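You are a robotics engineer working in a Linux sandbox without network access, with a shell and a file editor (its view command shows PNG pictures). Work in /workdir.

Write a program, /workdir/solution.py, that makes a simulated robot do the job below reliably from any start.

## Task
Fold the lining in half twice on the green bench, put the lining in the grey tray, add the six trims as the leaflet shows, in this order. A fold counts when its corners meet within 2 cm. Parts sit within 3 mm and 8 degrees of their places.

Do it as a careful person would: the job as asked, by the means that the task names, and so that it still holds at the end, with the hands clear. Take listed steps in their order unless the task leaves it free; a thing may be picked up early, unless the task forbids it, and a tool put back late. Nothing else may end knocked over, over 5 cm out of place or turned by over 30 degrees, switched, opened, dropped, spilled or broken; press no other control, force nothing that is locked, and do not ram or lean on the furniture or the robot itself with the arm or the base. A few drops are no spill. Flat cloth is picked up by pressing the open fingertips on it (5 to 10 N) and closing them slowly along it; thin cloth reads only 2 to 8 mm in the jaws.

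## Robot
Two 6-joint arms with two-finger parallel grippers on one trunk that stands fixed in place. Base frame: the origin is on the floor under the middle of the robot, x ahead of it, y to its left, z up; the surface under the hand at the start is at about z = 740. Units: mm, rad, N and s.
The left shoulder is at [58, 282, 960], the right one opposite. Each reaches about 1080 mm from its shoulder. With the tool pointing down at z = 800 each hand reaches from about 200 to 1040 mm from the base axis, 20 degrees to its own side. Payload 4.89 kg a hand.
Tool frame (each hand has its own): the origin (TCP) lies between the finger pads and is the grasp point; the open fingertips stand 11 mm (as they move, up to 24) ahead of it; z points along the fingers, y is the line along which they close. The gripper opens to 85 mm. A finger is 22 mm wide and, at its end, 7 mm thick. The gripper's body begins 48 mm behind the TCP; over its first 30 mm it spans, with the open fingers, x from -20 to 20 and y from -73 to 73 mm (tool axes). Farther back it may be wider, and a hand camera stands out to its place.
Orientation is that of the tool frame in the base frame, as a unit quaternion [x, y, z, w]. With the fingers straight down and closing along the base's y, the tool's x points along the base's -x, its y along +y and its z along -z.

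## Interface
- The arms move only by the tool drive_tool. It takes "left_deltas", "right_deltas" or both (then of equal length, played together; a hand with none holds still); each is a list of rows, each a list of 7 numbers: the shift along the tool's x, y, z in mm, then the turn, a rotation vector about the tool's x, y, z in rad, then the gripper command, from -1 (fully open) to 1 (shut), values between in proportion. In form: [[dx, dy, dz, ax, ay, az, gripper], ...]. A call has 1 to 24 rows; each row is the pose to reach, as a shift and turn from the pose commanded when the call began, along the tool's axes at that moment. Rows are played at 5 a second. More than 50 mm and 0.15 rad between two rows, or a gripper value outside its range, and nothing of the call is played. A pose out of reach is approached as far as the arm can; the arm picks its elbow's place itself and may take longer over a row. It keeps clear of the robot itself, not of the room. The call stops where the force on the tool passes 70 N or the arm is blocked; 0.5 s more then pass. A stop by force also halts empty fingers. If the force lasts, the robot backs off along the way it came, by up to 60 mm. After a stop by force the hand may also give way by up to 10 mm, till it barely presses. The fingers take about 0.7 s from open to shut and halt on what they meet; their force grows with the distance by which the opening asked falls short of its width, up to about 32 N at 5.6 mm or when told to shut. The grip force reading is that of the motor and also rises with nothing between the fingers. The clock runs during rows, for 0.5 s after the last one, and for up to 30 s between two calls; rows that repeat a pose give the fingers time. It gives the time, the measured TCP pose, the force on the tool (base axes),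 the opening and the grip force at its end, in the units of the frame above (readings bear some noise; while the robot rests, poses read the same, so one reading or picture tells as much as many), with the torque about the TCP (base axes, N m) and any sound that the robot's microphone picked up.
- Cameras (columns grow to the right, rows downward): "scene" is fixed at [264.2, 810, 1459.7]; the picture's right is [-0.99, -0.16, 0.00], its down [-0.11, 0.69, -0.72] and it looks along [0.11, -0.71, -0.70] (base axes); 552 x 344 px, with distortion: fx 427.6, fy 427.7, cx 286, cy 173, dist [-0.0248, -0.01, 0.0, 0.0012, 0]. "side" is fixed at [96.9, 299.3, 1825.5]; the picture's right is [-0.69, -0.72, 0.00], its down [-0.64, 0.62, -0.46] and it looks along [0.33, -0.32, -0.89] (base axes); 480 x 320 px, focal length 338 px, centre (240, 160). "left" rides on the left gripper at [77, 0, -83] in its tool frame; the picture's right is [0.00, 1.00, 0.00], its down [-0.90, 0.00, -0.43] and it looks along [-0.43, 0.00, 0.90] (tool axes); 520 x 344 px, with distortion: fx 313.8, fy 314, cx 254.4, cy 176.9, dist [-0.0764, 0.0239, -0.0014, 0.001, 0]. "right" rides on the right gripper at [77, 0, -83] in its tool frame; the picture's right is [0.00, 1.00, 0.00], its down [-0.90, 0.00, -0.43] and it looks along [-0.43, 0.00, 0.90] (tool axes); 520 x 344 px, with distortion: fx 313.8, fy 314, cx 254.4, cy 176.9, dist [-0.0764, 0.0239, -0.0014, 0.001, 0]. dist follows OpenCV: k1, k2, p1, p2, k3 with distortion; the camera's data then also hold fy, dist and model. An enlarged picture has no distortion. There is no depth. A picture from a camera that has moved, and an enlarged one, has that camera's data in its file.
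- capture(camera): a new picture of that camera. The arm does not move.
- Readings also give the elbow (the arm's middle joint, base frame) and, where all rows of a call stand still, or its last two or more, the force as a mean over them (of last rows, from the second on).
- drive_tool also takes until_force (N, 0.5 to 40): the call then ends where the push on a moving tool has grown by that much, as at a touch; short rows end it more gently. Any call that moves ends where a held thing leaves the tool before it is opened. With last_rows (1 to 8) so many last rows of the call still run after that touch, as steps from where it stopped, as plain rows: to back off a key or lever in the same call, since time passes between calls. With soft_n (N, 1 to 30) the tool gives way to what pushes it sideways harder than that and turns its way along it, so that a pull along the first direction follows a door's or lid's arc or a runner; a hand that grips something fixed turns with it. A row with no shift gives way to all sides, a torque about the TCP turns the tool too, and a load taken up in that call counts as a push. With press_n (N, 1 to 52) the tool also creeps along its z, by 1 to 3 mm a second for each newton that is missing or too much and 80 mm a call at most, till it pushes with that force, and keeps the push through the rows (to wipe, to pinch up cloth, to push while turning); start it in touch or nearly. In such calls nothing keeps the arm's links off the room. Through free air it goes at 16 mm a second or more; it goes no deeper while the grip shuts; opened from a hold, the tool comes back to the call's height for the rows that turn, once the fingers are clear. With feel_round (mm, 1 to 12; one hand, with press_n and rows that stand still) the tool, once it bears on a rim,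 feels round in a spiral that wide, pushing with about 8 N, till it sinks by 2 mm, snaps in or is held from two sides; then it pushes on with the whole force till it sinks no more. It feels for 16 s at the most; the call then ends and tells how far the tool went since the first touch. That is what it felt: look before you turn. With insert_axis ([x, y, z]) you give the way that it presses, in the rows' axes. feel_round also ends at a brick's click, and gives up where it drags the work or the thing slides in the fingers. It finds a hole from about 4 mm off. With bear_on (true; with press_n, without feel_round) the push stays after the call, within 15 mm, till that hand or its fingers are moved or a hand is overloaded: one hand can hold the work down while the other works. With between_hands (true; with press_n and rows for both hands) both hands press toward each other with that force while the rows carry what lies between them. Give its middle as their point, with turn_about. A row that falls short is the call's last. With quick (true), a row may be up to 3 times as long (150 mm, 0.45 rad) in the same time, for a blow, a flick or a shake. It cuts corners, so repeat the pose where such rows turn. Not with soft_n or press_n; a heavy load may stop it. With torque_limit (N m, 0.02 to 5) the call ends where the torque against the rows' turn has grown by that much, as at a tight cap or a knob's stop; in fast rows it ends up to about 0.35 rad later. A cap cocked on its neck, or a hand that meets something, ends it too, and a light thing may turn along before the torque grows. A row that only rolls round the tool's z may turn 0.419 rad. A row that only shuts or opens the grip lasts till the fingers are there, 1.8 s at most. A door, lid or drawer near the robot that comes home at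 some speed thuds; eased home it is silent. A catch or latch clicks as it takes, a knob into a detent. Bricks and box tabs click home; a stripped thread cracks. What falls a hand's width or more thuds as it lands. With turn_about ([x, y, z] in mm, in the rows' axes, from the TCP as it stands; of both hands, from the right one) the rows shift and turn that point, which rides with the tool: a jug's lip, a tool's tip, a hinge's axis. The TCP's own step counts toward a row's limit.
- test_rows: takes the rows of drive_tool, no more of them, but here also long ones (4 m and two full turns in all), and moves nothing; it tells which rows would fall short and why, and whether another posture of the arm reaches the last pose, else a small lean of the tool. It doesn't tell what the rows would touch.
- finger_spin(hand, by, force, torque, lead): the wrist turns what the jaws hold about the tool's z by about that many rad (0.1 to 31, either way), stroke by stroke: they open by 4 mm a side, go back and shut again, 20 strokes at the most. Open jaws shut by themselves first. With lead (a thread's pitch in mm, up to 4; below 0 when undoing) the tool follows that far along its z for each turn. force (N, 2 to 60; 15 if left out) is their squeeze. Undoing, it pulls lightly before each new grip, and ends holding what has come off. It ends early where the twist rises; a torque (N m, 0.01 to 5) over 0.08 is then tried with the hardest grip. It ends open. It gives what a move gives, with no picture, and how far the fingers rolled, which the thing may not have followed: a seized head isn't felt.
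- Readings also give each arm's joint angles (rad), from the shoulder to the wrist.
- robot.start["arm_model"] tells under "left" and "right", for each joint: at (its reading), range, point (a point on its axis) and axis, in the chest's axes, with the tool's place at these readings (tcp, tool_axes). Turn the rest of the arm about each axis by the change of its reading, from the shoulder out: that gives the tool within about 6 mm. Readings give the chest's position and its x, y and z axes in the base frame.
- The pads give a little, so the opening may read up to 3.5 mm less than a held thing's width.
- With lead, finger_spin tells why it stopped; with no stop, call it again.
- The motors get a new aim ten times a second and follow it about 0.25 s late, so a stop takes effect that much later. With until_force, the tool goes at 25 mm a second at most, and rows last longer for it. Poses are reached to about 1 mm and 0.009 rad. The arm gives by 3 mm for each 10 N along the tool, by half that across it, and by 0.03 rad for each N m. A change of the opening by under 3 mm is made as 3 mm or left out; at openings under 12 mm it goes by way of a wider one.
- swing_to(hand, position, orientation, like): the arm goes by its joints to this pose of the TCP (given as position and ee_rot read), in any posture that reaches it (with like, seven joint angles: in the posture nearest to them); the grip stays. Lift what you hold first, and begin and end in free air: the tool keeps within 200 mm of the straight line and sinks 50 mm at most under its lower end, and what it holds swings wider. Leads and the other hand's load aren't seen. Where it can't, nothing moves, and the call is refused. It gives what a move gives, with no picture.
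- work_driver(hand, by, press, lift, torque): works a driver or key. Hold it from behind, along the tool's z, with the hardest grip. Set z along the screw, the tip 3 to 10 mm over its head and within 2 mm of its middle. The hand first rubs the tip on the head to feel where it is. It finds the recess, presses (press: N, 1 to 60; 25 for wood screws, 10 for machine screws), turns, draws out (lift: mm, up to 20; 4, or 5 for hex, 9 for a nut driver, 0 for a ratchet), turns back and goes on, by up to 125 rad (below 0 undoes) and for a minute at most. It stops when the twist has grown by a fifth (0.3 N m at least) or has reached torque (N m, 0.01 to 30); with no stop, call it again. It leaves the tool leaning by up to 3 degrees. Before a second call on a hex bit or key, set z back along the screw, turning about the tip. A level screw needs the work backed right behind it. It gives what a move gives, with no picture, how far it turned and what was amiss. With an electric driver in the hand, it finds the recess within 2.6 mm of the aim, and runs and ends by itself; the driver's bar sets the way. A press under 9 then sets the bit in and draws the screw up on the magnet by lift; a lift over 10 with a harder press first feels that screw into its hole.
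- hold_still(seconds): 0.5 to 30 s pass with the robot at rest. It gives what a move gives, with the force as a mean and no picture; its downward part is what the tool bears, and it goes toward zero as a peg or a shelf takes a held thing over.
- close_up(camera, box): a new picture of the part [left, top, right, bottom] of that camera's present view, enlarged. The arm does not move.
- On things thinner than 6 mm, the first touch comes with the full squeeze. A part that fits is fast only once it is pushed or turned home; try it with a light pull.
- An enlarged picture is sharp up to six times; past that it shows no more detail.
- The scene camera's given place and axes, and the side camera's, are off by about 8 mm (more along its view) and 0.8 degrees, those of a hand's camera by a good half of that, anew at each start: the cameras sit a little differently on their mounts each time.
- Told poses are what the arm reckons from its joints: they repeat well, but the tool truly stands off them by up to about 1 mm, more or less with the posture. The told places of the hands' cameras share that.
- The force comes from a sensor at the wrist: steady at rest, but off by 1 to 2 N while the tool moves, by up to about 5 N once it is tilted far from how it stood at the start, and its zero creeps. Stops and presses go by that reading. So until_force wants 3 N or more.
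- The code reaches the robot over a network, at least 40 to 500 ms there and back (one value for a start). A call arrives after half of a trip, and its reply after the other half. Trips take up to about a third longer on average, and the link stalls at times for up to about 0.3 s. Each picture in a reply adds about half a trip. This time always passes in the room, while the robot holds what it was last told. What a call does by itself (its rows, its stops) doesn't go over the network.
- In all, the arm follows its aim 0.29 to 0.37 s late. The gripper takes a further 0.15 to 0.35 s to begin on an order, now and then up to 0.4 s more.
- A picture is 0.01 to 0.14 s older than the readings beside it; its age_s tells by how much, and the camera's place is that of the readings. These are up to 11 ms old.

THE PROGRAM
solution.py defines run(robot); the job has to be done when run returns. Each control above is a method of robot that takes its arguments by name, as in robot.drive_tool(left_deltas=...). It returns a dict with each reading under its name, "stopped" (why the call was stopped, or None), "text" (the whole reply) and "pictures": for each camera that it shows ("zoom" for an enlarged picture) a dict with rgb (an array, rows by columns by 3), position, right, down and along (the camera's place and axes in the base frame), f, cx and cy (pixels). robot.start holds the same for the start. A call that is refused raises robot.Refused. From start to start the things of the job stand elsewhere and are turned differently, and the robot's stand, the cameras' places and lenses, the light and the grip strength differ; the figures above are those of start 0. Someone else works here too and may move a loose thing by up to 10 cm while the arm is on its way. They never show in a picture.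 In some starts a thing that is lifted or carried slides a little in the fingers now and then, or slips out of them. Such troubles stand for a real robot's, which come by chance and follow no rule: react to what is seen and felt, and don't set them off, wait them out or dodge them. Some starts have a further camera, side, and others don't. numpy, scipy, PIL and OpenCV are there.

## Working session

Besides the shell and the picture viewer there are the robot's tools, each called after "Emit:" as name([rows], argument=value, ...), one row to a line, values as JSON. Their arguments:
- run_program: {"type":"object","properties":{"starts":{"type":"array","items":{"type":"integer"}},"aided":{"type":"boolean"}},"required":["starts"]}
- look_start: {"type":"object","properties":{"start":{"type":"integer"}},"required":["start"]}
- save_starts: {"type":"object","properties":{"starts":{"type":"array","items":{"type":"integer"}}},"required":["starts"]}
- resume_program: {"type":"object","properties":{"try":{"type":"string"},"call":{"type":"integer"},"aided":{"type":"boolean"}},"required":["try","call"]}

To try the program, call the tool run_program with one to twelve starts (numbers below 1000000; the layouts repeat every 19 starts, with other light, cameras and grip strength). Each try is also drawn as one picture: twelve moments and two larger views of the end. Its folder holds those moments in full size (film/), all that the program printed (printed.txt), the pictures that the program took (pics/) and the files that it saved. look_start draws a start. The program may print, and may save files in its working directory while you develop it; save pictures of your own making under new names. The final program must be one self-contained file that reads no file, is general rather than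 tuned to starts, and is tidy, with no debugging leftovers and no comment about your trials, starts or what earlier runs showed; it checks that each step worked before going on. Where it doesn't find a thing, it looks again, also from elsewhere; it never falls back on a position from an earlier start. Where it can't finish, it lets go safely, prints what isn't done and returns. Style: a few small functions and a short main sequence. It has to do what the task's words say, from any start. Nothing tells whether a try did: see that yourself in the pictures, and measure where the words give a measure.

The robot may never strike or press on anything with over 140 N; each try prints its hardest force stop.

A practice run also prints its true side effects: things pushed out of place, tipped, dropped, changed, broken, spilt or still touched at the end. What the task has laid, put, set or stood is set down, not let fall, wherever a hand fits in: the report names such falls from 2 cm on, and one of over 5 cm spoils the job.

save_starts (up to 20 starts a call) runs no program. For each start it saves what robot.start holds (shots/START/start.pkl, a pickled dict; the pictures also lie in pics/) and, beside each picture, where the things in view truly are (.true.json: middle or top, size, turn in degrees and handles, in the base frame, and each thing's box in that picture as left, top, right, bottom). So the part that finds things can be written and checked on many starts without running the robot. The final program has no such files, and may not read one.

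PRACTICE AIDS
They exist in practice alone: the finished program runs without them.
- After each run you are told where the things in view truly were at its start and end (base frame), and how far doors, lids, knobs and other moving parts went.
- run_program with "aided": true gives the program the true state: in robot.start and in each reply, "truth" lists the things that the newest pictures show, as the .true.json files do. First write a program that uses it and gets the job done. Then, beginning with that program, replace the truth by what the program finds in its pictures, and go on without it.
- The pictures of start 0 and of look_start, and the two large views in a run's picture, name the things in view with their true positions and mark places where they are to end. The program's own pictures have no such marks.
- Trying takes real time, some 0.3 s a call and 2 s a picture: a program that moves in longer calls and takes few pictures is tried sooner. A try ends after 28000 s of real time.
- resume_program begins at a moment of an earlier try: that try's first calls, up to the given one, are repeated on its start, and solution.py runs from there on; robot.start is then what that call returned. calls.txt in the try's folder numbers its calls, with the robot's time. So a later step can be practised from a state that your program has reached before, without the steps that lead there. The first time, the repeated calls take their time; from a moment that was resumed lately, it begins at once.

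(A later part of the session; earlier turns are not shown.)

```bash
cd /workdir; cat dev/p5_fold.py dev/e52.py dev/dbg.py
```

```text
# ---------------------------------------------------------------- folding the lining

V = dict(veer=0, depth=25., tip=-4, away=(-75, 0, 50), glide=[(215, 148, 0), (135, 118, 3), (40, 32, 10), (0, 8, 10)], speed=20, tuck=999, lift=(53, -58, 132), swing=32, tilt=60, azimuth=-100, ll=6, over=10, slack=9, a1=30, h3=12, regrip=44, sweep=((20, 10), (55, 7)))


def first_fold(rig, bench, lining, ahead):
    """Lifts the lining by the ends of its middle line and drapes it towards the robot; tells where the crease ends."""
    sides = {hand: lining.edge(lining.middle, SIGN[hand] * leftward(ahead)) for hand in HANDS}
    half = np.linalg.norm(sides['left'] - sides['right']) / 2
    pinch(rig, {hand: (side - SIGN[hand] * leftward(ahead) * INSET - 2 * ahead, tool(heading(ahead) - 90 * SIGN[hand]))
                for hand, side in sides.items()}, 42.)
    crease = np.array([max(370, bench.site[0] - 115), bench.site[1]])

    def poses(hand, *way):
        return [off_body(hand, at(crease + [x, SIGN[hand] * (half - INSET) + V['veer'] * x / 215], BENCH + height),
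                         turn(Y, -trail * (hand == 'right')) @ tool(-90 * SIGN[hand])) for x, height, trail in way]

    rig.move({hand: [(rig.place(hand) + 155 * Z, None), *poses(hand, V['glide'][0])] for hand in HANDS}, step=15)
    rig.wait(1.5)
    holding(rig, HANDS)
    note('hang')
    rig.move({hand: poses(hand, *V['glide'][1:]) for hand in HANDS}, step=V['speed'])
    end = rig.tips('left')[:2]
    rig.grip(HANDS, 8, 14, 24, 24, 24)
    rig.move({hand: [(rig.place(hand) - rig.axes(hand)[:, 2] * 45, None)] for hand in HANDS}, step=8)
    return end


def is_strip(lining):
    return abs(lining.size[0] - SIDE / 2) < 20 and abs(lining.size[1] - SIDE - 5) < 20 and lining.fill > 0.85


def raise_end(rig, end):
    """The right hand takes the standing crease at its left end and lifts it; tells where the two corners stand out."""
    rig.opening['right'] = V['regrip']
    rig.move({'right': [by_tips(at(end, BENCH + height), tool(90)) for height in (150, 30)]})
    rig.go('right', *by_tips(at(end, BENCH + 5), tool(90)), step=8)
    rig.grip(['right'], *np.linspace(V['regrip'], 0, 8)[1:], 0, 0, 0)
    holding(rig, ['right'])
    lift = [by_tips(at(end, BENCH) + np.multiply(V['lift'], [k * k, k * k, k]),
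                    turn(Y, -20 * k) @ turn(X, V['swing'] * k) @ tool(90)) for k in (1 / 3, 2 / 3, 1)]
    for attempt in range(3):
        rig.move({'right': lift[1::-1] + lift[1:] if attempt else lift}, step=10)
        holding(rig, ['right'])
        corner, parted = sight_corners(rig)
        if parted < 18:
            break
    return corner


def sight_corners(rig):
    """Where the raised corners are, seen from two sides, and how far they have parted."""
    top = rig.tips('right') - INSET * rig.axes('right')[:, 0]
    guess = top + 135 * rig.axes('right')[:, 2]
    rig.opening['left'] = 60
    rig.go('left', guess + [0, 150, 190], tool(45, -25))
    places, rays, parted = [], [], 0
    for aside in (-15, 115):
        rig.go('left', guess + [aside, 75, 125], tool(90, -42))
        rig.wait()
        view = rig.look('left')
        tips = hanging_tips(view, guess)
        places, rays = places + [view.place], rays + [unit(tips.mean(0))]
        parted = max(parted, np.linalg.norm(np.ptp(tips, axis=0)) * np.linalg.norm(guess - view.place))
    corner, miss = meeting(places, rays)
    note('corner', corner, round(miss), round(parted), top)
    if miss > 12 or abs(np.linalg.norm(corner - top) - 140) > 25:
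        raise Failed('the corners of the lining were not found')
    return corner, parted


def take_corners(rig, corner):
    """The left hand takes both layers beside the raised corners; tells how far from the corners it holds them."""
    top = rig.tips('right') - INSET * rig.axes('right')[:, 0]
    pointing = at(bearing(V['azimuth']) * np.sin(np.radians(V['tilt'])), -np.cos(np.radians(V['tilt'])))

    def grasp(back):
        down = unit(corner - top)
        up = -unit(down - pointing * (down @ pointing))
        return by_tips(corner - 30 * down + pointing * (20 - back), np.c_[up, np.cross(pointing, up), pointing])

    rig.go('left', *grasp(45), step=30)
    rig.go('left', *grasp(0), step=8)
    rig.grip(['left'], *np.linspace(60, 0, 10)[1:], 0, 0, 0)
    holding(rig, HANDS)
    note('held', rig)
    return np.abs((corner - rig.tips('left')) @ rig.axes('left'))[[0, 2]]


def second_fold(rig, bench, strip, inset):
    """Draws the strip towards the tray by its held end, and lays this end on the other."""
    width = np.linalg.norm(rig.tips('left') - rig.tips('right')) - 3

    def tips(xy, height, over, trail, ahead=X[:2], slack=0):
        """Both hands' fingertips and axes; `over` is how far the end has been turned over, in degrees."""
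        square = turn(Z, heading(ahead))
        return {'left': (at(xy, BENCH + height), square @ turn(Y, V['ll']) @ turn(X, trail) @ tool()),
                'right': (at(xy - ahead * (width - slack), BENCH + height + 2),
                          square @ turn(Y, np.interp(over, [135, 170], [-22, -15])) @ tool(90 - over))}

    def carry(*stages):
        rig.move({hand: [by_tips(*stage[hand]) for stage in stages] for hand in HANDS}, step=12)
        holding(rig, HANDS)

    x = strip.edge(strip.middle, strip.ahead)[0] - inset[0]
    tail = np.array([x + inset[0], np.clip(-200, *bench.site[1] + [-40, 25])])
    start = {hand: (rig.tips(hand), rig.axes(hand)) for hand in HANDS}
    level = tips(np.array([x, start['right'][0][1] + 20]), 115, 55, -30)
    stages = []
    for k in np.linspace(0.2, 1, 5):
        mixed = {hand: start[hand][0] * (1 - k) + level[hand][0] * k for hand in HANDS}
        mixed['left'] = mixed['right'] + unit(mixed['left'] - mixed['right']) * width
        stages.append({hand: (mixed[hand], blend(start[hand][1], level[hand][1], k)) for hand in HANDS})
    carry(*stages, tips(np.array([x, tail[1] + 170]), 150, 70, -15), tips(np.array([x, tail[1] + 150]), 185, 85, -2))
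    rig.wait(1)
    seen = Lining(rig.look('left'))
    corner = min(seen.corners(), key=lambda c: np.linalg.norm(c.place - tail)) if seen.area else None
    if corner is None or np.linalg.norm(corner.place - tail) > 45:
        raise Failed('the other end of the lining was not seen')
    ahead = max((unit(corner.place - seen.outline[(corner.index + k) % len(seen.outline)]) for k in (-90, 90)), key=lambda v: v[0])
    back = leftward(ahead)
    goal = corner.place - ahead * inset[0] + back * (inset[1] + V['over'])
    note('tail', corner.place, heading(ahead), width, inset)
    trail = next(t for t in range(V['a1'], -1, -3) if t < 3 or np.linalg.norm(
        wrist('left', *by_tips(*tips(goal, 12, 180, t, ahead)['left']))[0][:2] - SHOULDER['left']) < REACH)
    carry(tips(goal + back * 130, 140, 100, 5, ahead), tips(goal + back * 65, 100, 135, trail / 2, ahead, V['slack'] / 2),
          tips(goal + back * 12, 42, 170, trail, ahead, V['slack']), tips(goal, V['h3'], 180, trail, ahead, V['slack']))
    note('down', rig)
    rig.grip(['right'], 8, 14, 20, 20, 20)
    out = -unit(rig.axes('right')[:, 2] + 0.2 * at(ahead, 0))
    rig.shift(['right'], 45 * out, step=6)
    rig.shift(['right'], 60 * Z)
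    rig.go('right', *off_body('right', rig.tips('right') + V['away'], rig.axes('right')))
    rig.shift(['right'], 120 * Z)
    note('step', 'right off')
    rig.grip(['left'], 8, 14, 20, 20, 20)
    note('step', 'left open')
    rig.move({'left': [by_tips(*tips(goal - back * way, height, 180, 0, ahead)['left']) for way, height in V['sweep']]}, step=5)
    note('step', 'swept')
    rig.shift(['left'], 40 * Z, step=10)
    rig.move({'left': [(rig.place('left') + [20, 30, 80], None), (rig.place('left') + [40, 300, 200], tool())]})
    return corner.place + (back - ahead) * SIDE / 4


def is_packet(lining):
    return np.abs(lining.size - SIDE / 2 - 5).max() < 16 and lining.fill > 0.88


def put_in_tray(rig, packet, home, back):
    """Gathers the packet's spine between the fingers and draws it over the tray's wall, to lie at `home`."""
    spine = packet.edge(packet.middle, packet.across)
    depth, opening = V['depth'], V['depth'] + 10.
    axes = tool(heading(packet.ahead))
    pinch(rig, {'left': (spine + packet.across * (opening / 2 - depth), turn(at(packet.ahead, 0), V['tip']) @ axes)}, opening, -1)
    held = rig.tips('left')[:2]
    end, square = home + back * (packet.size[1] / 2 - depth + 8), tool(heading(back) - 90)
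    rig.move({'left': [by_tips(at(held + packet.across * far, BENCH + height), axes) for far, height in ((5, 25), (25, 50))] +
              [by_tips(at(end - back * short, BENCH + height), square) for short, height in ((150, 50), (40, 42), (0, 16))]}, step=12)
    holding(rig, ['left'])
    rig.grip(['left'], 8, 14, 20, 26, 26, 26)
    rig.shift(['left'], 80 * Z, step=15)
trace('find_lining', 'first_fold', 'raise_end', 'take_corners', 'second_fold', 'put_in_tray', 'survey', 'put_down', 'opening_pull', 'towing_pull', 'open_tuck', 'unfold', state=('pinch', 'slide'))
def run(robot):
    V.update(variant([dict(veer=veer, azimuth=az, over=6) for veer in (0, 40) for az in (-100, -75)], 'e52'))
    rig = Rig(robot); bench = survey(rig); keep(rig, bench); log('site', bench.site, 'spot', bench.spot, 'wall', bench.wall)
    try:
        tray = find_tray(rig); park(rig, 'left')
        lining, ahead = spread_out(rig, bench); tlog('RESULT flat')
        end = first_fold(rig, bench, lining, ahead)
        strip = find_lining(rig, end + [60, -140]); tlog('RESULT strip ' + str(is_strip(strip)) + str(strip.size))
        if not is_strip(strip): return
        middle = second_fold(rig, bench, strip, take_corners(rig, raise_end(rig, end)))
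        packet = find_lining(rig, middle); park(rig, 'right'); rel('RESULT packet ' + _short(packet).split('[\'')[0]); tlog('RESULT packet')
        home = tray.point([-60, 0, 0])[:2]
        put_in_tray(rig, packet, home, tray.axes[:2, 1])
        packet = Lining(rig.look_at('left', at(home + [50, 0], BENCH), 350), 750); rel('RESULT tray ' + _short(packet).split('[\'')[0]); tlog('RESULT tray')
    except Failed as e:
        log('RESULT FAILED', e, st(rig)); rig.look('left'); rig.look('right')
    except Exception as e:
        import traceback; log('RESULT CRASH', traceback.format_exc()[-300:]); return
_slide = slide
def slide(rig, *a):
    if rig.state['clock'] > 400: raise RuntimeError('time')
    return _slide(rig, *a)


import pickle, time, functools, os
np.set_printoptions(precision=1, suppress=True, linewidth=200)
_log = open('log.txt', 'a'); _t0 = time.time(); _n = [0]; _calls = [0]; _rig = [None]
def log(*a): print(*a, file=_log, flush=True)
def truth(name, state=None):
    return [t for t in (state or _last[0]).get('truth') or [] if t['name'] == name]
_last = [{}]
def st(rig, hands=HANDS):
    return ' '.join(f"{h[0]}{rig.place(h)} F{rig.force(h)} g{rig.gap(h)}/{rig.state[h + '_grip_force']}" for h in hands)
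class _Robot:
    def __init__(s, r): s._r = r; s.start = _last[0] = r.start; s.Refused = r.Refused
    def __getattr__(s, k):
        def f(**kw):
            _calls[0] += 1
            r = getattr(s._r, k)(**kw)
            if r.get('truth'): _last[0] = r
            if k in ('capture', 'close_up'):
                _n[0] += 1
                cam = kw['camera']
                pickle.dump({'r': r, 'fix': _rig[0].fix.get(cam) if _rig[0] else None, 'hand': cam}, open(f's{_n[0]:03d}_{cam[0]}.pkl', 'wb'))
                cv2.imwrite(f's{_n[0]:03d}_{cam[0]}.png', next(iter(r['pictures'].values()))['rgb'][:, :, ::-1])
            elif k != 'test_rows':
                extra = [l for l in r['text'].split('\n') if not any(w in l for w in ('_position', '_ee_rot', '_force', '_torque', '_gap', 'joint', 'elbow', 'chest', 'clock', 'mean force', 'stops so far', 'hardest press'))]
                extra = [l[:260] for l in extra + [l for l in r['text'].split('\n') if 'short' in l or 'reach' in l or 'other arm' in l] if 'stopped in' not in l]
                if r.get('stopped') or extra: log(f"    !call {_calls[0]} {k} {[(a, b) for a, b in kw.items() if 'deltas' not in a]} stopped={str(r.get('stopped'))[:75]} {extra}")
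            return r
        return f
_init = Rig.__init__
def _rinit(s, robot):
    _init(s, _Robot(robot)); _rig[0] = s
Rig.__init__ = _rinit
def _short(a):
    if isinstance(a, (Rig, Bench)): return ''
    if isinstance(a, Corner): return f'C{a.place} d{a.doubt:.1f}'
    if isinstance(a, Lining):
        t = truth('lining')
        return f"L area {a.area / 9.6e4:.2f} c{a.centre} size{a.size} fill {a.fill:.3f} rot {heading(a.ahead):.0f} {[_short(c) for c in a.corners()[:4]]}" + (f" TRUE {[[int(x) for x in c] for c in t[0]['own_corners']]} open {t[0]['lies_open']}" if t else '')
    if isinstance(a, dict): return str({k: _short(v) for k, v in a.items()})
    if isinstance(a, (tuple, list)): return '(' + ' '.join(_short(v) for v in a) + ')'
    if isinstance(a, np.ndarray) and a.size > 6: return ''
    if isinstance(a, float): return f'{a:.1f}'
    if hasattr(a, '__dict__'): return type(a).__name__ + str({k: _short(v) for k, v in a.__dict__.items() if isinstance(v, (float, int, str, np.ndarray)) and np.size(v) < 7})
    return str(a)
def trace(*names, state=()):
    for name in names + tuple(state):
        def wrap(f, name=name):
            def g(*a, **k):
                c = _calls[0]
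                try: r = f(*a, **k)
                except Failed as e: log(f'{name} FAILED {e}'); raise
                rig = _rig[0]
                log(f"[{c}-{_calls[0]} s{_n[0]} t{rig.state['clock']:.0f} r{time.time() - _t0:.0f}] {name} {' '.join(_short(x) for x in a)} {_short(k) if k else ''} -> {_short(r) if r is not None else ''}", st(rig) if name in state else '')
                return r
            return g
        if name in globals(): globals()[name] = wrap(globals()[name])
def keep(rig, bench, **more):
    pickle.dump(dict(fix=rig.fix, bench=bench.__dict__, **more), open('keep.pkl', 'wb'))
def restore(rig, run):
    import glob
    k = pickle.load(open(glob.glob(f'/workdir/runs/{run}/keep.pkl')[0], 'rb'))
    rig.fix = k['fix']; b = Bench.__new__(Bench); b.__dict__.update(k['bench'])
    for h in HANDS: rig.opening[h] = 0. if rig.state[h + '_grip_force'] > 8 else rig.gap(h)
    return b
def variant(table, name):
    import fcntl
    with open(f'/workdir/tmp/count_{name}', 'a+') as f:
        fcntl.flock(f, fcntl.LOCK_EX); f.seek(0); n = len(f.read()); f.write('x')
    v = table[n % len(table)]; log('VARIANT', n, v); return v
def tcorners():
    return np.array(truth('lining')[0]['own_corners'])
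def tlog(tag):
    t = truth('lining')[0]; c = tcorners()
    log(tag, [[int(x) for x in p] for p in c], 'sides', [int(np.linalg.norm(c[i] - c[i - 1])) for i in range(4)], 'open', t['lies_open'], 'top', t['top_z'], {k: v for k, v in t.items() if k not in ('name', 'centre', 'corners', 'top_z', 'own_corners', 'lies_open', 'box')})

def spread():
    c = tcorners(); return int(max(np.linalg.norm(a - b) for a in c for b in c))
def rel(tag):
    c = tcorners(); log('REL', tag, [[int(x) for x in p] for p in c - c.mean(0)], 'at', c.mean(0).astype(int), 'spread', spread(), 'top', truth('lining')[0]['top_z'])
TN = {'webbing roll': 'small webbing roll', 'thread cone': 'small thread cone', 'zip tape roll': 'zip tape roll', 'bobbin': 'wound bobbin', 'buckle': 'strap buckle', 'tray': 'grey tray'}
def _sight(s):
    t = [t for t in truth(TN[s.shape.name]) if 'centre' in t]
    t = min(t, key=lambda t: np.linalg.norm(t['centre'] - s.middle)) if t else None
    return f"<{s.shape.name[:3]} {s.score:.2f} {s.middle} t{s.tilt:.0f}" + (f" err{s.middle - t['centre']} t{t['tilt']}" + (f" y{heading(s.axes[:, 0]):.1f}/{t['yaw'] + 90}>" if s.shape is TRAY else '>') if t else ' unseen>')
def note(tag, *a):
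    rig = _rig[0]
    if tag in ('guess', 'grasp', 'again', 'gripped', 'inhand', 'aside', 'seat', 'tray', 'down2', 'felt', 'seated', 'failed'):
        return log(f"  [{_calls[0]} s{_n[0]} t{rig.state['clock']:.0f}] {tag}", *[_sight(x) if isinstance(x, Sighting) else round(x, 2) if isinstance(x, float) else ' | '.join(l for l in x.split('\n') if not re.match(r'(left|right|chest|clock)', l))[:400] if isinstance(x, str) else x for x in a])
    if tag in ('free', 'pressed'): log('  NOTE', tag, st(rig))
    elif tag == 'leg': log('  NOTE', tag, st(rig, ['right']))
    elif tag == 'step':
        rig.look('left'); rel(f'{a[0]} ' + st(rig, ['left']))
    elif tag == 'spine':
        rig.look('left'); rel('spine ' + st(rig, ['left']))
    elif tag == 'edge': rel(f'edge {a[0]} ' + st(rig, ['right']))
    elif tag == 'hang':
        rig.look('left'); log('  NOTE hang', [[int(x) for x in c - rig.tips('left') * [1, 0, 1]] for c in tcorners()])
    elif tag in ('held', 'down'):
        rig.look('left'); c = tcorners(); k = np.argsort(np.linalg.norm(c - rig.tips('left'), axis=1))
        log('  NOTE', tag, [(c[i] - rig.tips('left')) @ rig.axes('left') for i in k[:2]], st(rig))
    else: log('  NOTE', tag, *a, 'TRUE', [[int(x) for x in p] for p in tcorners()] if truth('lining') else '')
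def layout(robot):
    import json, glob
    mine = {t['name']: np.array(t['centre']) for t in robot.start['truth'] if 'centre' in t}
    def far(n):
        things = json.load(open(glob.glob(f'/workdir/shots/{n}/**/*scene*.true.json', recursive=True)[0]))['things']
        return sum(np.linalg.norm(mine[t['name']] - t['centre']) for t in things if t['name'] in ('lining', 'zip tape roll') and t['name'] in mine)
    return min(range(19), key=far)
def survey_left(rig):
    park(rig, *HANDS)
    pictures = [rig.look_at('left', np.array(target, float), *how).picture for target, *how in SURVEY]
    rig.fix['left'] = mount_error(pictures); pickle.dump(dict(fix=rig.fix), open('keep.pkl', 'wb'))
    return [View(p, rig.fix['left']) for p in pictures]
```

```bash
cd /workdir; cat dev/p6_trimsee.py
```

```text
# ---------------------------------------------------------------- seeing the tray and the trims

PLATE = 757.            # height of the tray's plate, which carries the pegs
RANDOM = np.random.default_rng(0)


def ring(radius, z, count, centre=(0, 0), span=180):
    """An edge is a list of short strokes, each a pair of points."""
    return [[at(centre + radius * bearing(a + more), z) for more in (-1, 1)] for a in (np.arange(count) * 2 + 1) * span / count - span]


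def line(start, end, count):
    return [[np.add(start, np.subtract(end, start) * (k + more) / count) for more in (0.4, 0.6)] for k in range(count)]


def frame(xs, ys, z, count):
    corners = [(xs[0], ys[0], z), (xs[1], ys[0], z), (xs[1], ys[1], z), (xs[0], ys[1], z)]
    return sum((line(corners[k - 1], corners[k], count) for k in range(4)), [])


def flanks(upper, lower, count):
    """The sides of a round thing, between two (radius, z); x points towards the camera."""
    return sum((line((0, way * upper[0], upper[1]), (0, way * lower[0], lower[1]), count) for way in (1, -1)), [])


class Shape:
    """A thing in its own frame: its edges, and points that have its colour. A trim's origin is the middle of its top."""

    def __init__(self, name, edges, colour=None, body=(), width=0., height=0., round_=True):
        self.name, self.edges, self.colour, self.body = name, np.array(edges), colour, np.array(body)
        self.width, self.height, self.round = width, height, round_


def spool(name, colour, radii, height):
    edges = sum((ring(radius, 0, 24) for radius in radii), ring(radii[0], -height, 12, span=80))
    return Shape(name, edges + flanks((radii[0], 0), (radii[0], -height), 4), colour,
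                 np.mean(ring(0.7 * radii[0], -height / 4, 12), 1), 2 * radii[0], height)


WEBBING = spool('webbing roll', 'black', (28, 11.2, 9), 25)
ZIP_TAPE = spool('zip tape roll', 'blue', (25, 8.4, 6), 30)
BOBBIN = spool('bobbin', 'white', (12.6, 2.9), 11.5)
CONE = Shape('thread cone', ring(11.1, 0, 20) + ring(6.5, 0, 12) + ring(11.1, -8.5, 8, span=80) + ring(17.5, -14, 16) +
             ring(23.5, -67, 10, span=80) + ring(21.5, -72, 8, span=80) + ring(21.5, -78, 8, span=80) +
             flanks((17.5, -14), (23.5, -67), 10), 'red', np.mean(ring(15, -40, 12), 1), 38, 78)
BUCKLE = Shape('buckle', frame((-16, 16), (-32, 32), 0, 10) + frame((-16, 16), (-32, 32), -10, 8) +
               frame((-13.5, 13.5), (19, 28.6), 0, 4) + frame((-13.5, 13.5), (-19, -28.6), 0, 4), 'dark',
               np.mean(frame((-13, 13), (-17, 17), -2, 3), 1), 33, 10.3, False)
PEGS = [(130, 85, 35, 6.5), (133, 0, 51, 4), (130, -85, 34, 3.4), (74, 40, 20, 1.3), (74, 95, 20, 1.3)]
POCKET = np.array([75., -45.])
TRAY = Shape('tray', frame((-165, 45), (-125, 125), 10, 16) + line((40, -120, 10), (40, 120, 10), 10) +
             line((165, -125, 0), (165, 125, 0), 20) + sum((line((55, y, 0), (165, y, 0), 10) for y in (-125, 125)), []) +
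             sum((ring(radius, z, 8, (x, y)) for x, y, z, radius in PEGS), []) +
             sum((frame(POCKET[0] + np.array([-a, a]), POCKET[1] + np.array([-b, b]), 8.2, 4)
                  for a, b in ((17.15, 32.8), (20, 35.7))), []), round_=False)


def tints(rgb, grey):
    """Where a picture has each trim's colour, judged against the grey of the tray."""
    red, green, blue = np.moveaxis(np.log((cv2.GaussianBlur(rgb, (0, 0), 1.) + 4.) / (grey + 4)), -1, 0)
    plain = (np.abs(red - blue) < 0.25) & (green - red < 0.17)
    return {'black': plain & (green < -0.6), 'dark': plain & (green < 0.15), 'white': plain & (green > -0.5),
            'blue': (blue - red > 0.7) & (blue > green), 'red': red - green > 0.55}


def sample(image, pixels):
    flat = np.clip(pixels, -9, 9999).astype(np.float32).reshape(len(pixels), -1, 2)
    return cv2.remap(image, flat, None, cv2.INTER_LINEAR, borderMode=cv2.BORDER_REPLICATE).reshape(*pixels.shape[:-1], -1)


def match(views, shape, places, axes, reach):
    """For each pose, how well the pictures change across the shape's edges (0 to 1), looking `reach` to either side."""
    total = count = 0
    for view in views:
        facing = axes
        if shape.round:
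            side = np.cross(axes[..., 2], view.place - places + 1e-3)
            side /= np.linalg.norm(side, axis=1, keepdims=True)
            facing = np.stack([np.cross(side, axes[..., 2]), side, axes[..., 2]], -1)
        strokes = view.pixels(places[:, None] + shape.edges.reshape(-1, 3) @ np.swapaxes(facing, 1, 2))
        middle, along = (strokes[:, ::2] + strokes[:, 1::2]) / 2, strokes[:, ::2] - strokes[:, 1::2]
        step = max(round(2 * reach * view.lens[0, 0] / np.linalg.norm(places.mean(0) - view.place)) / 2, 1.)
        along *= step / (np.linalg.norm(along, axis=-1, keepdims=True) + 1e-9)
        shade = view.shade(step / 2)
        cross, run = (np.linalg.norm(sample(shade, middle + way) - sample(shade, middle - way), axis=-1)
                      for way in (along[..., ::-1] * [1, -1], along))
        shown = view.shows(middle)
        total, count = total + np.sum(shown * np.maximum(cross - run, 0) / (cross + 0.3), 1), count + shown.sum(1)
    return total / np.maximum(count, 60)


class Sighting:
    """A shape at a pose, refined until its edges lie on those in the pictures; `doubt` is in mm and degrees."""

    def __init__(self, views, shape, place, axes, doubt, finest=0.3):
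        self.shape, self.place, self.axes = shape, place, axes
        self.refine(views, doubt, finest)

    def refine(self, views, doubt, finest=0.3):
        shape, place, axes = self.shape, self.place, self.axes
        centre, spread = np.zeros(6), np.diag(np.square(doubt, dtype=float))
        for reach in [*np.geomspace(max(doubt[0], finest), finest, 10)] + [finest] * 4:
            tries = RANDOM.multivariate_normal(centre, spread, 240, check_valid='ignore')
            scores = match(views, shape, place + tries[:, :3], Rotation.from_rotvec(tries[:, 3:], degrees=True).as_matrix() @ axes, reach)
            best = tries[np.argsort(-scores)[:30]]
            centre, spread = best.mean(0), 0.8 * (best - centre).T @ (best - centre) / 30 + 0.15 * spread
        self.score = scores.max()
        self.place, self.axes = place + centre[:3], Rotation.from_rotvec(centre[3:], degrees=True).as_matrix() @ axes
        self.up = self.axes[:, 2]
        self.tilt = np.degrees(np.arccos(np.clip(self.up[2], -1, 1)))
        self.middle = self.place - self.up * shape.height / 2

    def point(self, own):
        return self.place + np.asarray(own) @ self.axes.T

    def cloud(self):
        return self.point(self.shape.edges.mean(1))


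def grid(xs, ys, step):
    return np.stack(np.meshgrid(np.arange(*xs, step), np.arange(*ys, step)), -1).reshape(-1, 2)


def likeliest(places, scores, count, apart):
    """The indices of the best scores whose places lie that far apart."""
    scores, chosen = scores.copy(), []
    while len(chosen) < count and len(scores) and scores.max() > 0:
        chosen.append(np.argmax(scores))
        scores[np.linalg.norm(places - places[chosen[-1]], axis=1) < apart] = 0
    return chosen


def tray_in(views):
    """The tray, wherever it stands in front of the robot."""
    xy = grid((330, 640), (-60, 340), 6)
    places, turns = np.c_[xy, np.full(len(xy), PLATE)], [turn(Z, yaw) for yaw in range(-20, 21, 4)]
    scores = np.array([match(views, TRAY, places, axes[None], 4) for axes in turns])
    return max((Sighting(views, TRAY, places[k], turns[scores[:, k].argmax()], (3, 3, 0, 0, 0, 1.5), 1)
                for k in likeliest(places, scores.max(0), 4, 12)), key=lambda tray: tray.score)


def trims_in(views, shape, grey, spots, toppled):
    """Where among `spots` such a trim may be, the likeliest first; with `toppled`, also on its side."""
    masks = [tints(view.rgb, grey)[shape.colour].astype(np.float32) for view in views]

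    def coloured(places, axes):
        pixels = [view.pixels(places[:, None] + shape.body @ np.swapaxes(axes, 1, 2)) for view in views]
        return np.max([np.mean(sample(mask, uv)[..., 0] * view.shows(uv), 1) for view, mask, uv in zip(views, masks, pixels)], 0)

    rests = [(turn(Z, yaw), shape.height) for yaw in (range(1) if shape.round else range(0, 180, 12))]
    rests += [(turn(Z, yaw) @ turn(Y, 93), shape.width / 2) for yaw in range(0, 360, 15) if shape.round and toppled]
    poses = []
    for axes, height in rests:
        places = np.c_[spots, np.full(len(spots), BENCH + 7 + height)]
        places = places[coloured(places, axes[None]) > 0.6]
        if len(places):
            scores = match(views, shape, places, np.tile(axes, (len(places), 1, 1)), 3)
            poses += [(scores[k], places[k], axes) for k in likeliest(places, scores, 6, 20)]
    if not poses:
        return []
    scores, places, axes = map(np.array, zip(*poses))
    found = [Sighting(views, shape, places[k], axes[k], (3, 3, 6, 8, 8, 6), 1) for k in likeliest(places, scores, 4, 20)]
    for trim in found:
        trim.score *= min(coloured(trim.place[None], trim.axes[None])[0] / 0.8, 1)
    return sorted(found, key=lambda trim: -trim.score)
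```

```bash
cd /workdir; cat dev/p7_trims.py dev/e51.py; cat dev/old/p4_v1.py | head -80
```

```text
# ---------------------------------------------------------------- adding the trims

# In the leaflet's order: the trim, its seat on the tray, the height of the peg or pocket there.
KIT = [(shape, np.array(seat[:2], float), seat[2])
       for shape, seat in zip((WEBBING, CONE, ZIP_TAPE, BOBBIN, BOBBIN, BUCKLE), PEGS + [(*POCKET, 8)])]
GRIP_DEPTH = {WEBBING: 20, CONE: 38, ZIP_TAPE: 19, BOBBIN: 10, BUCKLE: 8.5}
SURE = {WEBBING: 0.45, CONE: 0.25, ZIP_TAPE: 0.45, BOBBIN: 0.45, BUCKLE: 0.33}
LEAFLET = np.array([(172 + 0.57 * z, y, z - 17) for z in range(0, 200, 15) for y in range(-390, 40, 15)])


def clearance(place, axes, opening, cloud):
    """How near the left gripper and its camera come to any of those points."""
    seen = (cloud - place) @ axes
    back = reach_of_fingers(opening) - seen[:, 2]
    thick = np.interp(back, [35, 45, 95, 105], [11, 20, 20, 45])
    wide = np.interp(back, [0, 30, 45, 75], [opening / 2 + 8, opening / 2 + 14, opening / 2 + 32, opening / 6 + 60])
    gaps = np.max([np.abs(seen[:, 0]) - thick, np.abs(seen[:, 1]) - wide, -back], 0)
    return min(gaps.min(), np.linalg.norm(seen - CAMERA_AT, axis=1).min() - 35)


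def strain(place, axes, opening, cloud):
    """The cost of a pose for the left arm: out of its easy reach, near to things, or turned far."""
    centre, forearm, _ = wrist('left', place, axes)
    out, rolled = centre[:2] - SHOULDER['left'], abs(twist('left', place, axes))
    misses = [285 - np.linalg.norm(out), np.linalg.norm(out) - 850, 240 - abs(leftward(unit(out)) @ centre[:2]),
              850 - forearm[2], 3 * (rolled - 140), BENCH + 45 - (place + axes @ CAMERA_AT)[2]]
    return 10 * np.maximum(misses, 0).sum() + 6 * max(10 - clearance(place, axes, opening, cloud), 0) + rolled / 15


def easiest(rig, options):
    """Of options that begin with (cost, place, axes), the cheapest one that the left arm can reach from above."""
    for option in sorted(options, key=lambda option: option[0])[:40]:
        place, axes = option[1:3]
        if rig.reaches('left', rig.route('left', place - 50 * axes[:, 2] + 60 * Z, axes) + [(place - 3 * Z, axes)]):
            return option
    raise Failed('a place is out of reach')


def two_looks(rig, target):
    """A whole and an enlarged picture of the target from either side."""
    return zip(*[(rig.look_at('left', target, 270, roll=roll), rig.look('left', [135, 95, 375, 255])) for roll in (25, -25)])


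def find_tray(rig):
    """The tray, and its grey as the left camera sees it."""
    for target in ([500, 120], [460, 0], [460, 240]):
        rig.rise(['left'], TRAVEL - 150)
        tray = tray_in([rig.look_at('left', at(target, BENCH), 500)])
        if tray.score > 0.25:
            views, _ = two_looks(rig, tray.point([80, 0, 20]))
            tray.refine(views, (2, 2, 1, 0, 0, 0.5))
            plate = views[0].pixels(tray.point([[(57, y, 0) for y in range(0, 120, 5)]]))
            tray.grey = np.median(sample(views[0].rgb, plate)[0], 0)
            if tray.score > 0.3:
                return tray
    raise Failed('the tray was not found')


def fixtures(tray, placed):
    """Points on the tray, the leaflet behind it and the trims that are in their places."""
    trims = [at(seat, shape.height) + shape.edges.mean(1) for shape, seat, _ in placed]
    return tray.point(np.vstack([TRAY.edges.mean(1), LEAFLET, *trims]))


def sighted(views, shape, place, axes):
    return max((Sighting(views, shape, place, axes, doubt) for doubt in ((3, 3, 4, 7, 7, 4), (2, 2, 3, 4, 4, 3))),
               key=lambda trim: trim.score)


def find_trim(rig, shape, tray, placed):
    """A loose trim of that shape, points on all that stands near it, and spots on the bare bench."""
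    for aside, toppled in ((240, shape is CONE), (0, shape is CONE), (240, True), (0, True), (520, True), (-300, True)):
        rig.rise(['left'], TRAVEL - 150)
        views = [rig.look_at('left', tray.point([x, aside, 0]), 450) for x in (110, -70)]
        own = grid((-300, 300), (aside - 140, aside + 220), 4)
        loose = [(own[:, 0] < 170) | (own[:, 1] > 60)] + [np.linalg.norm(own - seat, axis=1) > 22 for _, seat, _ in placed]
        spots = tray.point(np.c_[own, 0 * own[:, 0]])[np.all(loose, 0), :2]
        spots = spots[spots[:, 0] > 220]
        for guess in trims_in(views, shape, tray.grey, spots, toppled)[:3]:
            if guess.score < 0.7 * SURE[shape]:
                break
            trim = sighted(list(two_looks(rig, guess.middle))[1], shape, guess.place, guess.axes)
            note('guess', guess, trim)
            if trim.score > SURE[shape] and all(np.linalg.norm(trim.middle - tray.point([*seat, 5])) > 12 for _, seat, _ in placed):
                near = spots[np.linalg.norm(spots - trim.middle[:2], axis=1) < 130]
                others = [other.cloud() for kind in SURE for other in trims_in(views, kind, tray.grey, near, kind is CONE)[:2]
                          if other.score > SURE[kind] + 0.05 and np.linalg.norm(other.middle - trim.middle) > 22]
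                return trim, np.vstack([fixtures(tray, placed)] + others), bare_spots(views, trim.middle[:2])
    raise Failed(f'the {shape.name} was not found')


def bare_spots(views, near):
    """Spots with room on the bare bench within the left hand's easy reach, the nearest first."""
    origin, size = np.array([200., -500.]), np.array([600., 1300.])
    bare = np.any([ndimage.binary_opening(is_bench(view.plan(origin, size, BENCH, 4.))) for view in views], 0)
    spots = np.argwhere(ndimage.distance_transform_edt(ndimage.binary_closing(bare)) > 17)[::7] * 4 + origin
    spots = spots[np.abs(np.linalg.norm(spots - SHOULDER['left'], axis=1) - 560) < 200]
    return spots[np.argsort(np.linalg.norm(spots - near, axis=1))]


def outside(cloud, middle, shape):
    """The points that do not belong to a peg or pocket which holds such a trim there."""
    return cloud[np.linalg.norm(cloud[:, :2] - middle[:2], axis=1) > (10 if shape.round else 42)]


def grasps(trim):
    """The (cost, place, axes, width) of the ways to take a trim; with no cost it can go straight to its seat."""
    shape = trim.shape
    if trim.tilt > 45:
        tip = heading(trim.up)
        for lean in (55, 45, 20, 0, -20):
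            for axes in (tool(tip, -lean), tool(tip + 180, lean)):
                yield 100 - lean, trim.middle + 3 * Z - 6 * axes[:, 2], axes, shape.width + 4
        return
    for yaw in range(0, 360, 10 if shape.round else 90):
        crosswise = not shape.round and yaw % 180 == 0
        width = 64 if crosswise else shape.width
        for lean in range(-50, 51, 10):
            axes = trim.axes @ tool(yaw, lean)
            tips = trim.point([0, 0, 11 * np.sin(np.radians(abs(lean))) - GRIP_DEPTH[shape]])
            yield 40 * crosswise + 30 * bool(lean) + abs(lean), tips - axes[:, 2] * reach_of_fingers(width), axes, width


def pick_up(rig, trim, cloud, tried):
    """Takes the trim in the left hand; tells its pose in the tool's frame, and whether it can go straight to its seat."""
    def cost(extra, place, axes, width):
        again = sum(abs(axes[:, 1] @ closing) > 0.85 for closing in tried)
        return extra + 50 * again + 20 * abs(axes[2, 1]) + strain(place, axes, min(width + 14, OPEN), cloud)

    shape, cloud = trim.shape, outside(cloud, trim.middle, trim.shape)
    _, place, axes, width, extra = easiest(rig, [(cost(*grasp), *grasp[1:], grasp[0]) for grasp in grasps(trim)])
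    note('grasp', extra, _, heading(axes[:, 1]) - 90, clearance(place, axes, width + 14, cloud))
    over = place - axes[:, 2] * (GRIP_DEPTH[shape] + 25)
    rig.opening['left'] = min(width + 14, OPEN)
    rig.move({'left': rig.route('left', over + 70 * Z, axes) + [(over, axes)]})
    again = Sighting([rig.look('left')], shape, trim.place, trim.axes, (1.5, 1.5, 1, 2, 2, 2))
    note('again', again, again.place - trim.place)
    if again.score < 0.6 * SURE[shape] or np.linalg.norm(again.place - trim.place) > 6:
        raise Failed(f'the {shape.name} has been moved')
    tried.append(axes[:, 1])
    rig.go('left', place, axes, until_force=5)
    short = np.linalg.norm(rig.place('left') - place)
    if short > GRIP_DEPTH[shape] * 0.6:
        raise Failed(f'the fingers could not get round the {shape.name}')
    if rig.touched():
        rig.shift(['left'], -1.5 * axes[:, 2])
    rig.grip(['left'], width + 6, width, width - 6, 0, 0)
    note('gripped', short, rig.gap('left'))
    if abs(rig.gap('left') + 1 - width) > 6:
        raise Failed(f'the {shape.name} is not in the fingers')
    tried.clear()
    return (axes.T @ (trim.place - rig.place('left')) * [1, 0, 1], axes.T @ trim.axes), extra == 0 and short < 3


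def in_hand(rig, view, shape, hold):
    """How the trim sits in the tool's frame: as it was taken, unless the picture shows that it has slid."""
    if rig.gap('left') < shape.width - 8:
        raise Failed(f'the {shape.name} has slipped out of the fingers')
    place, axes = rig.place('left'), rig.axes('left')
    top, turned = place + axes @ hold[0], axes @ hold[1]
    trim = max((Sighting([view], shape, top, turned, doubt) for doubt in ((1, 1, 1, 2, 2, 1), (3, 3, 3, 7, 7, 3))),
               key=lambda seen: seen.score)
    moved = np.array([trim.place - top, trim.point([0, 0, -shape.height]) - top + turned[:, 2] * shape.height])
    slid = np.linalg.norm(np.cross(moved, unit(top - view.place)), axis=1).max()
    note('inhand', trim, axes.T @ (trim.place - place), hold[0], np.degrees(axes.T @ trim.up)[:2], slid)
    if slid < 1.8 and np.linalg.norm(moved[0]) < 7:
        return hold
    pitch = np.degrees(np.cross(turned[:, 2], trim.up) @ axes[:, 1])
    return axes.T @ (trim.place - place) * [1, 0, 1], turn(Y, pitch) @ hold[1]


def carrying(hold, place, axes):
    """The tool's pose that brings the held trim to that pose."""
    turned = axes @ hold[1].T
    return place - turned @ hold[0], turned


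def carry(rig, shape, place, axes, cloud):
    """Takes the held trim to that pose of the tool, no higher than what stands on the way makes needful."""
    start = rig.place('left')
    way = start[:2] + np.linspace(0, 1, 40)[:, None] * (place - start)[:2]
    aside = np.linalg.norm(cloud[:, None, :2] - way, axis=2).min(1)
    below = max(shape.height - GRIP_DEPTH[shape], shape.width / 4) + FINGERS
    tops = cloud[:, 2] + np.interp(aside - shape.width / 2, [20, 30, 110, 120], [below + 10, -15, -45, -300])
    level = max(tops.max(), start[2] + 25, place[2])
    rig.go('left', at(start, level), step=25)
    rig.move({'left': rig.route('left', at(place, level), axes) + [(place, axes)]}, step=25)


def let_go(rig, width):
    rig.grip(['left'], *[min(width + more, OPEN) for more in (0, 4, 4, 4)])
    rig.shift(['left'], -35 * rig.axes('left')[:, 2], step=12)
    rig.shift(['left'], 50 * Z)


def give_up_hold(rig):
    """After a mishap: lowers whatever the left hand still holds until it stands, and draws the hand back."""
    with suppress(Failed):
        if rig.opening['left'] == 0 and rig.gap('left') > 6:
            rig.go('left', at(rig.place('left'), BENCH + 20), until_force=4)
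    with suppress(Failed):
        if rig.place('left')[2] < BENCH + 130:
            let_go(rig, max(rig.gap('left'), rig.opening['left'] - 4))


def set_aside(rig, shape, hold, cloud, spots):
    """Sets the held trim on the bare bench, upright if the hand can turn it so, to be taken afresh."""
    gap, options = rig.gap('left'), []
    upright = hold[1][2, 2] < -0.65
    for spot in spots[:40]:
        for yaw in range(0, 360, 15) if upright else [90]:
            axes = turn(Z, yaw) @ (np.eye(3) if upright else turn(Y, 90) @ turn(Z, heading(hold[1][2, :2])).T)
            place, axes = carrying(hold, at(spot, BENCH + (shape.height if upright else shape.width / 2 + 4)), axes)
            cost = strain(place, axes, gap + 12, cloud) + np.linalg.norm(spot - spots[0]) / 10
            options.append((cost + 8 * Rotation.from_matrix(axes @ rig.axes('left').T).magnitude(), place, axes))
    cost, place, axes = easiest(rig, options)
    note('aside', cost, place, axes[:, 2], heading(axes[:, 1]) - 90)
    carry(rig, shape, place + 30 * Z, axes, cloud)
    if rig.go('left', place - 8 * Z, axes, until_force=4):
        rig.shift(['left'], 0.5 * Z)
    let_go(rig, gap + 6)


def put_on_seat(rig, shape, seat, rise, tray, hold, cloud):
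    """Lowers the held trim on to its peg or into its pocket; tells whether it went home."""
    def pose(height):
        return carrying(hold, tray.point([*seat, shape.height + height]), tray.axes @ turn(Z, yaw))

    def home():
        return rig.place('left')[2] < pose(3.5)[0][2]

    around, options = outside(cloud, tray.point([*seat, 0]), shape), []
    for yaw in range(0, 360, 10 if shape.round else 180):
        options.append((strain(*pose(0), shape.width + 7, around), *pose(0), yaw))
    yaw = easiest(rig, options)[3]
    note('seat', heading(pose(0)[1][:, 1]) - 90, clearance(*pose(0), shape.width + 11, around))
    carry(rig, shape, *pose(rise + 18), cloud)
    for _ in range(3):
        rig.wait()
        view = rig.look('left')
        hold = in_hand(rig, view, shape, hold)
        before = tray.point([*seat, 0])
        tray.refine([view], (0.8, 0.8, 0, 0, 0, 0.2))
        note('tray', tray, tray.point([*seat, 0]) - before)
        rig.go('left', *pose(rise + 4), step=10)
        rig.go('left', *pose(-1), until_force=6)
        note('down2', rig.place('left') - pose(0)[0], rig.force('left'), rig.touched())
        for feeling in ({}, {'feel_round': 4}):
            if not home():
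                rig.drive({'left': [[0] * 7] * 14}, press_n=9, **feeling)
                note('felt', feeling, rig.place('left') - pose(0)[0], rig.force('left'))
        if home() and rig.gap('left') > shape.width - 8:
            let_go(rig, shape.width + 2)
            return True
        rig.go('left', at(rig.place('left'), pose(rise + 18)[0][2]), step=10)
    return False


def seated(rig, shape, seat, tray):
    """Whether such a trim sits properly on that seat; the pictures also tell where the tray is now."""
    rig.rise(['left'], TRAVEL - 200)
    whole, enlarged = two_looks(rig, tray.point([*seat, shape.height / 2]))
    tray.refine(whole, (2, 2, 0.3, 0, 0, 0.7))
    if tray.score < 0.25:
        vars(tray).update(vars(find_tray(rig)))
        whole, enlarged = two_looks(rig, tray.point([*seat, shape.height / 2]))
    trim = sighted(enlarged, shape, tray.point([*seat, shape.height]), tray.axes)
    off = trim.place - tray.point([*seat, shape.height])
    note('seated', tray, trim, off, half_turn(heading(trim.axes[:, 0]) - heading(tray.axes[:, 0])))
    return trim.score > 0.8 * SURE[shape] and np.linalg.norm(off[:2]) < 3 and abs(off[2]) < 2.8 and trim.tilt < 7


def add_trim(rig, tray, placed):
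    """Puts the next trim after those `placed` in its place."""
    shape, seat, rise = KIT[len(placed)]
    tried, offered = [], False
    for _ in range(12):
        try:
            if offered and seated(rig, shape, seat, tray):
                return
            offered = False
            trim, cloud, spots = find_trim(rig, shape, tray, placed)
            hold, offered = pick_up(rig, trim, cloud, tried)
            if not (offered and put_on_seat(rig, shape, seat, rise, tray, hold, cloud)):
                set_aside(rig, shape, hold, cloud, spots)
        except Failed as e:
            note('failed', e)
            give_up_hold(rig)
    raise Failed(f'the {shape.name} could not be put in its place')
def run(robot):
    rig = Rig(robot); survey_left(rig); log('VARIANT', layout(robot))
    try:
        tray = find_tray(rig); log('tray', _sight(tray), tray.grey)
        for done in range(6):
            add_trim(rig, tray, KIT[:done]); log('RESULT', KIT[done][0].name, rig.state['clock'])
    except Failed as e: log('RESULT FAILED', e)
    except Exception as e:
        import traceback; log('RESULT CRASH', traceback.format_exc()[-600:])
    rig.rise(['left'], TRAVEL)
_find = find_trim
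def find_trim(rig, *a):
    if rig.state['clock'] > 620: raise RuntimeError('time')
    return _find(rig, *a)


# ---------------------------------------------------------------- spreading the lining

SIGN = {'left': 1, 'right': -1}
INSET = 13.             # the lining is pinched this far from its edge


def touch_down(rig, hand, spot, axes, force):
    """Presses the shut fingertips on the cloth."""
    rig.opening[hand] = 0
    rig.move({hand: [by_tips(spot + height * Z, axes) for height in (160, 40)]})
    rig.go(hand, *by_tips(spot + 4 * Z, axes), step=10)
    rig.press({hand: [[0] * 7] * 8}, force)


def slide(rig, start, end):
    """The right hand draws the cloth from `start` to `end` under its fingertips."""
    axes = max((off_body('right', at(xy, BENCH), tool())[1] for xy in (start, (start + end) / 2, end)), key=lambda a: a[2, 2])
    touch_down(rig, 'right', at(start, BENCH), axes, 7)
    rig.go('right', *by_tips(at(end, rig.tips('right')[2]), axes), step=11 if axes[2, 2] < -0.99 else 8, press_n=7)
    rig.shift(['right'], 60 * Z, step=25)


def pulls(bench, lining, corner, longest):
    """The (start, end, swerve) of the outward pulls at that tip of the lining for which there is room."""
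    away = heading(unit(-sum(corner.edges)) + unit(corner.place - lining.centre))
    for swerve in range(-60, 61, 10):
        for length in np.arange(30, longest + 1, 10):
            start = corner.place + (18 + length / 12) * unit(sum(corner.edges))
            end = start + length * bearing(away + swerve)
            if not bench.reached(start, 30) or not bench.reached(end, 60) or np.linalg.norm(end - SHOULDER['right']) < 220:
                break
            yield start, end, swerve


def opening_pull(bench, lining, pulled):
    """The start and end of the pull most likely to open the lining; tips near `pulled` have just had one."""
    options = []
    for corner in lining.corners():
        wanted = np.clip(260 - np.linalg.norm(corner.place - lining.centre), 40, 150) * (1.4 if lining.area < 55000 else 1)
        for start, end, swerve in pulls(bench, lining, corner, wanted):
            fresh = 0.1 if min((np.linalg.norm(start - last) for last in pulled), default=99) < 45 else 1
            roomy = 1 + np.clip((bench.spot - lining.centre) @ unit(end - start) / 300, -0.5, 0.5)
            worth = fresh * roomy * np.linalg.norm(end - start) * np.cos(np.radians(swerve)) / (1 + corner.doubt / 3)
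            options.append((-worth, *start, *end))
    if not options:
        raise Failed('no corner of the lining is within reach')
    return np.reshape(min(options)[1:], (2, 2))


def awkwardness(bench, middle, ahead):
    """By how much the ends of the lining's middle line lie beyond the hands' easy reach."""
    misses = [3 * (abs(heading(ahead)) - 45)]
    for hand in HANDS:
        xy = middle + SIGN[hand] * leftward(ahead) * (SIDE / 2 - INSET)
        out = xy - SHOULDER[hand]
        misses += [300 - np.linalg.norm(out), np.linalg.norm(out) - 850, 255 - abs(leftward(unit(out)) @ xy),
                   70 - bench.room(xy)[0], bench.wall + 85 - wrist(hand, at(xy, BENCH), tool())[1][1]]
    return np.maximum(misses, 0).sum()


def towing_pull(bench, lining, ahead):
    """The start and end of the pull that best brings the flat lining within reach; it follows like a trailer."""
    options = []
    for corner in lining.corners():
        for start, end, swerve in pulls(bench, lining, corner, 180) if corner.doubt < 2 else ():
            length, way = np.linalg.norm(end - start), heading(end - start)
            skew = (heading(start - lining.middle) - way + 180) % 360 - 180
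            rest = 2 * np.degrees(np.arctan(np.tan(np.radians(skew / 2)) * np.exp(-length / 270)))
            middle = end - np.linalg.norm(start - lining.middle) * bearing(way + rest)
            cost = sum(awkwardness(bench, middle + off, bearing(heading(ahead) + rest - skew + more))
                       for off, more in (([15, 0], 4), ([-15, 0], -4), ([0, 15], 0), ([0, -15], 0)))
            options.append((cost / 4 + length / 20 + abs(swerve) / 10, *start, *end))
    return np.reshape(min(options)[1:], (2, 2)) if options else opening_pull(bench, lining, [])


def way_to_fold(bench, lining):
    """The handiest direction across a middle line whose ends both lie flat, and how deep its corners are tucked."""
    ways = []
```

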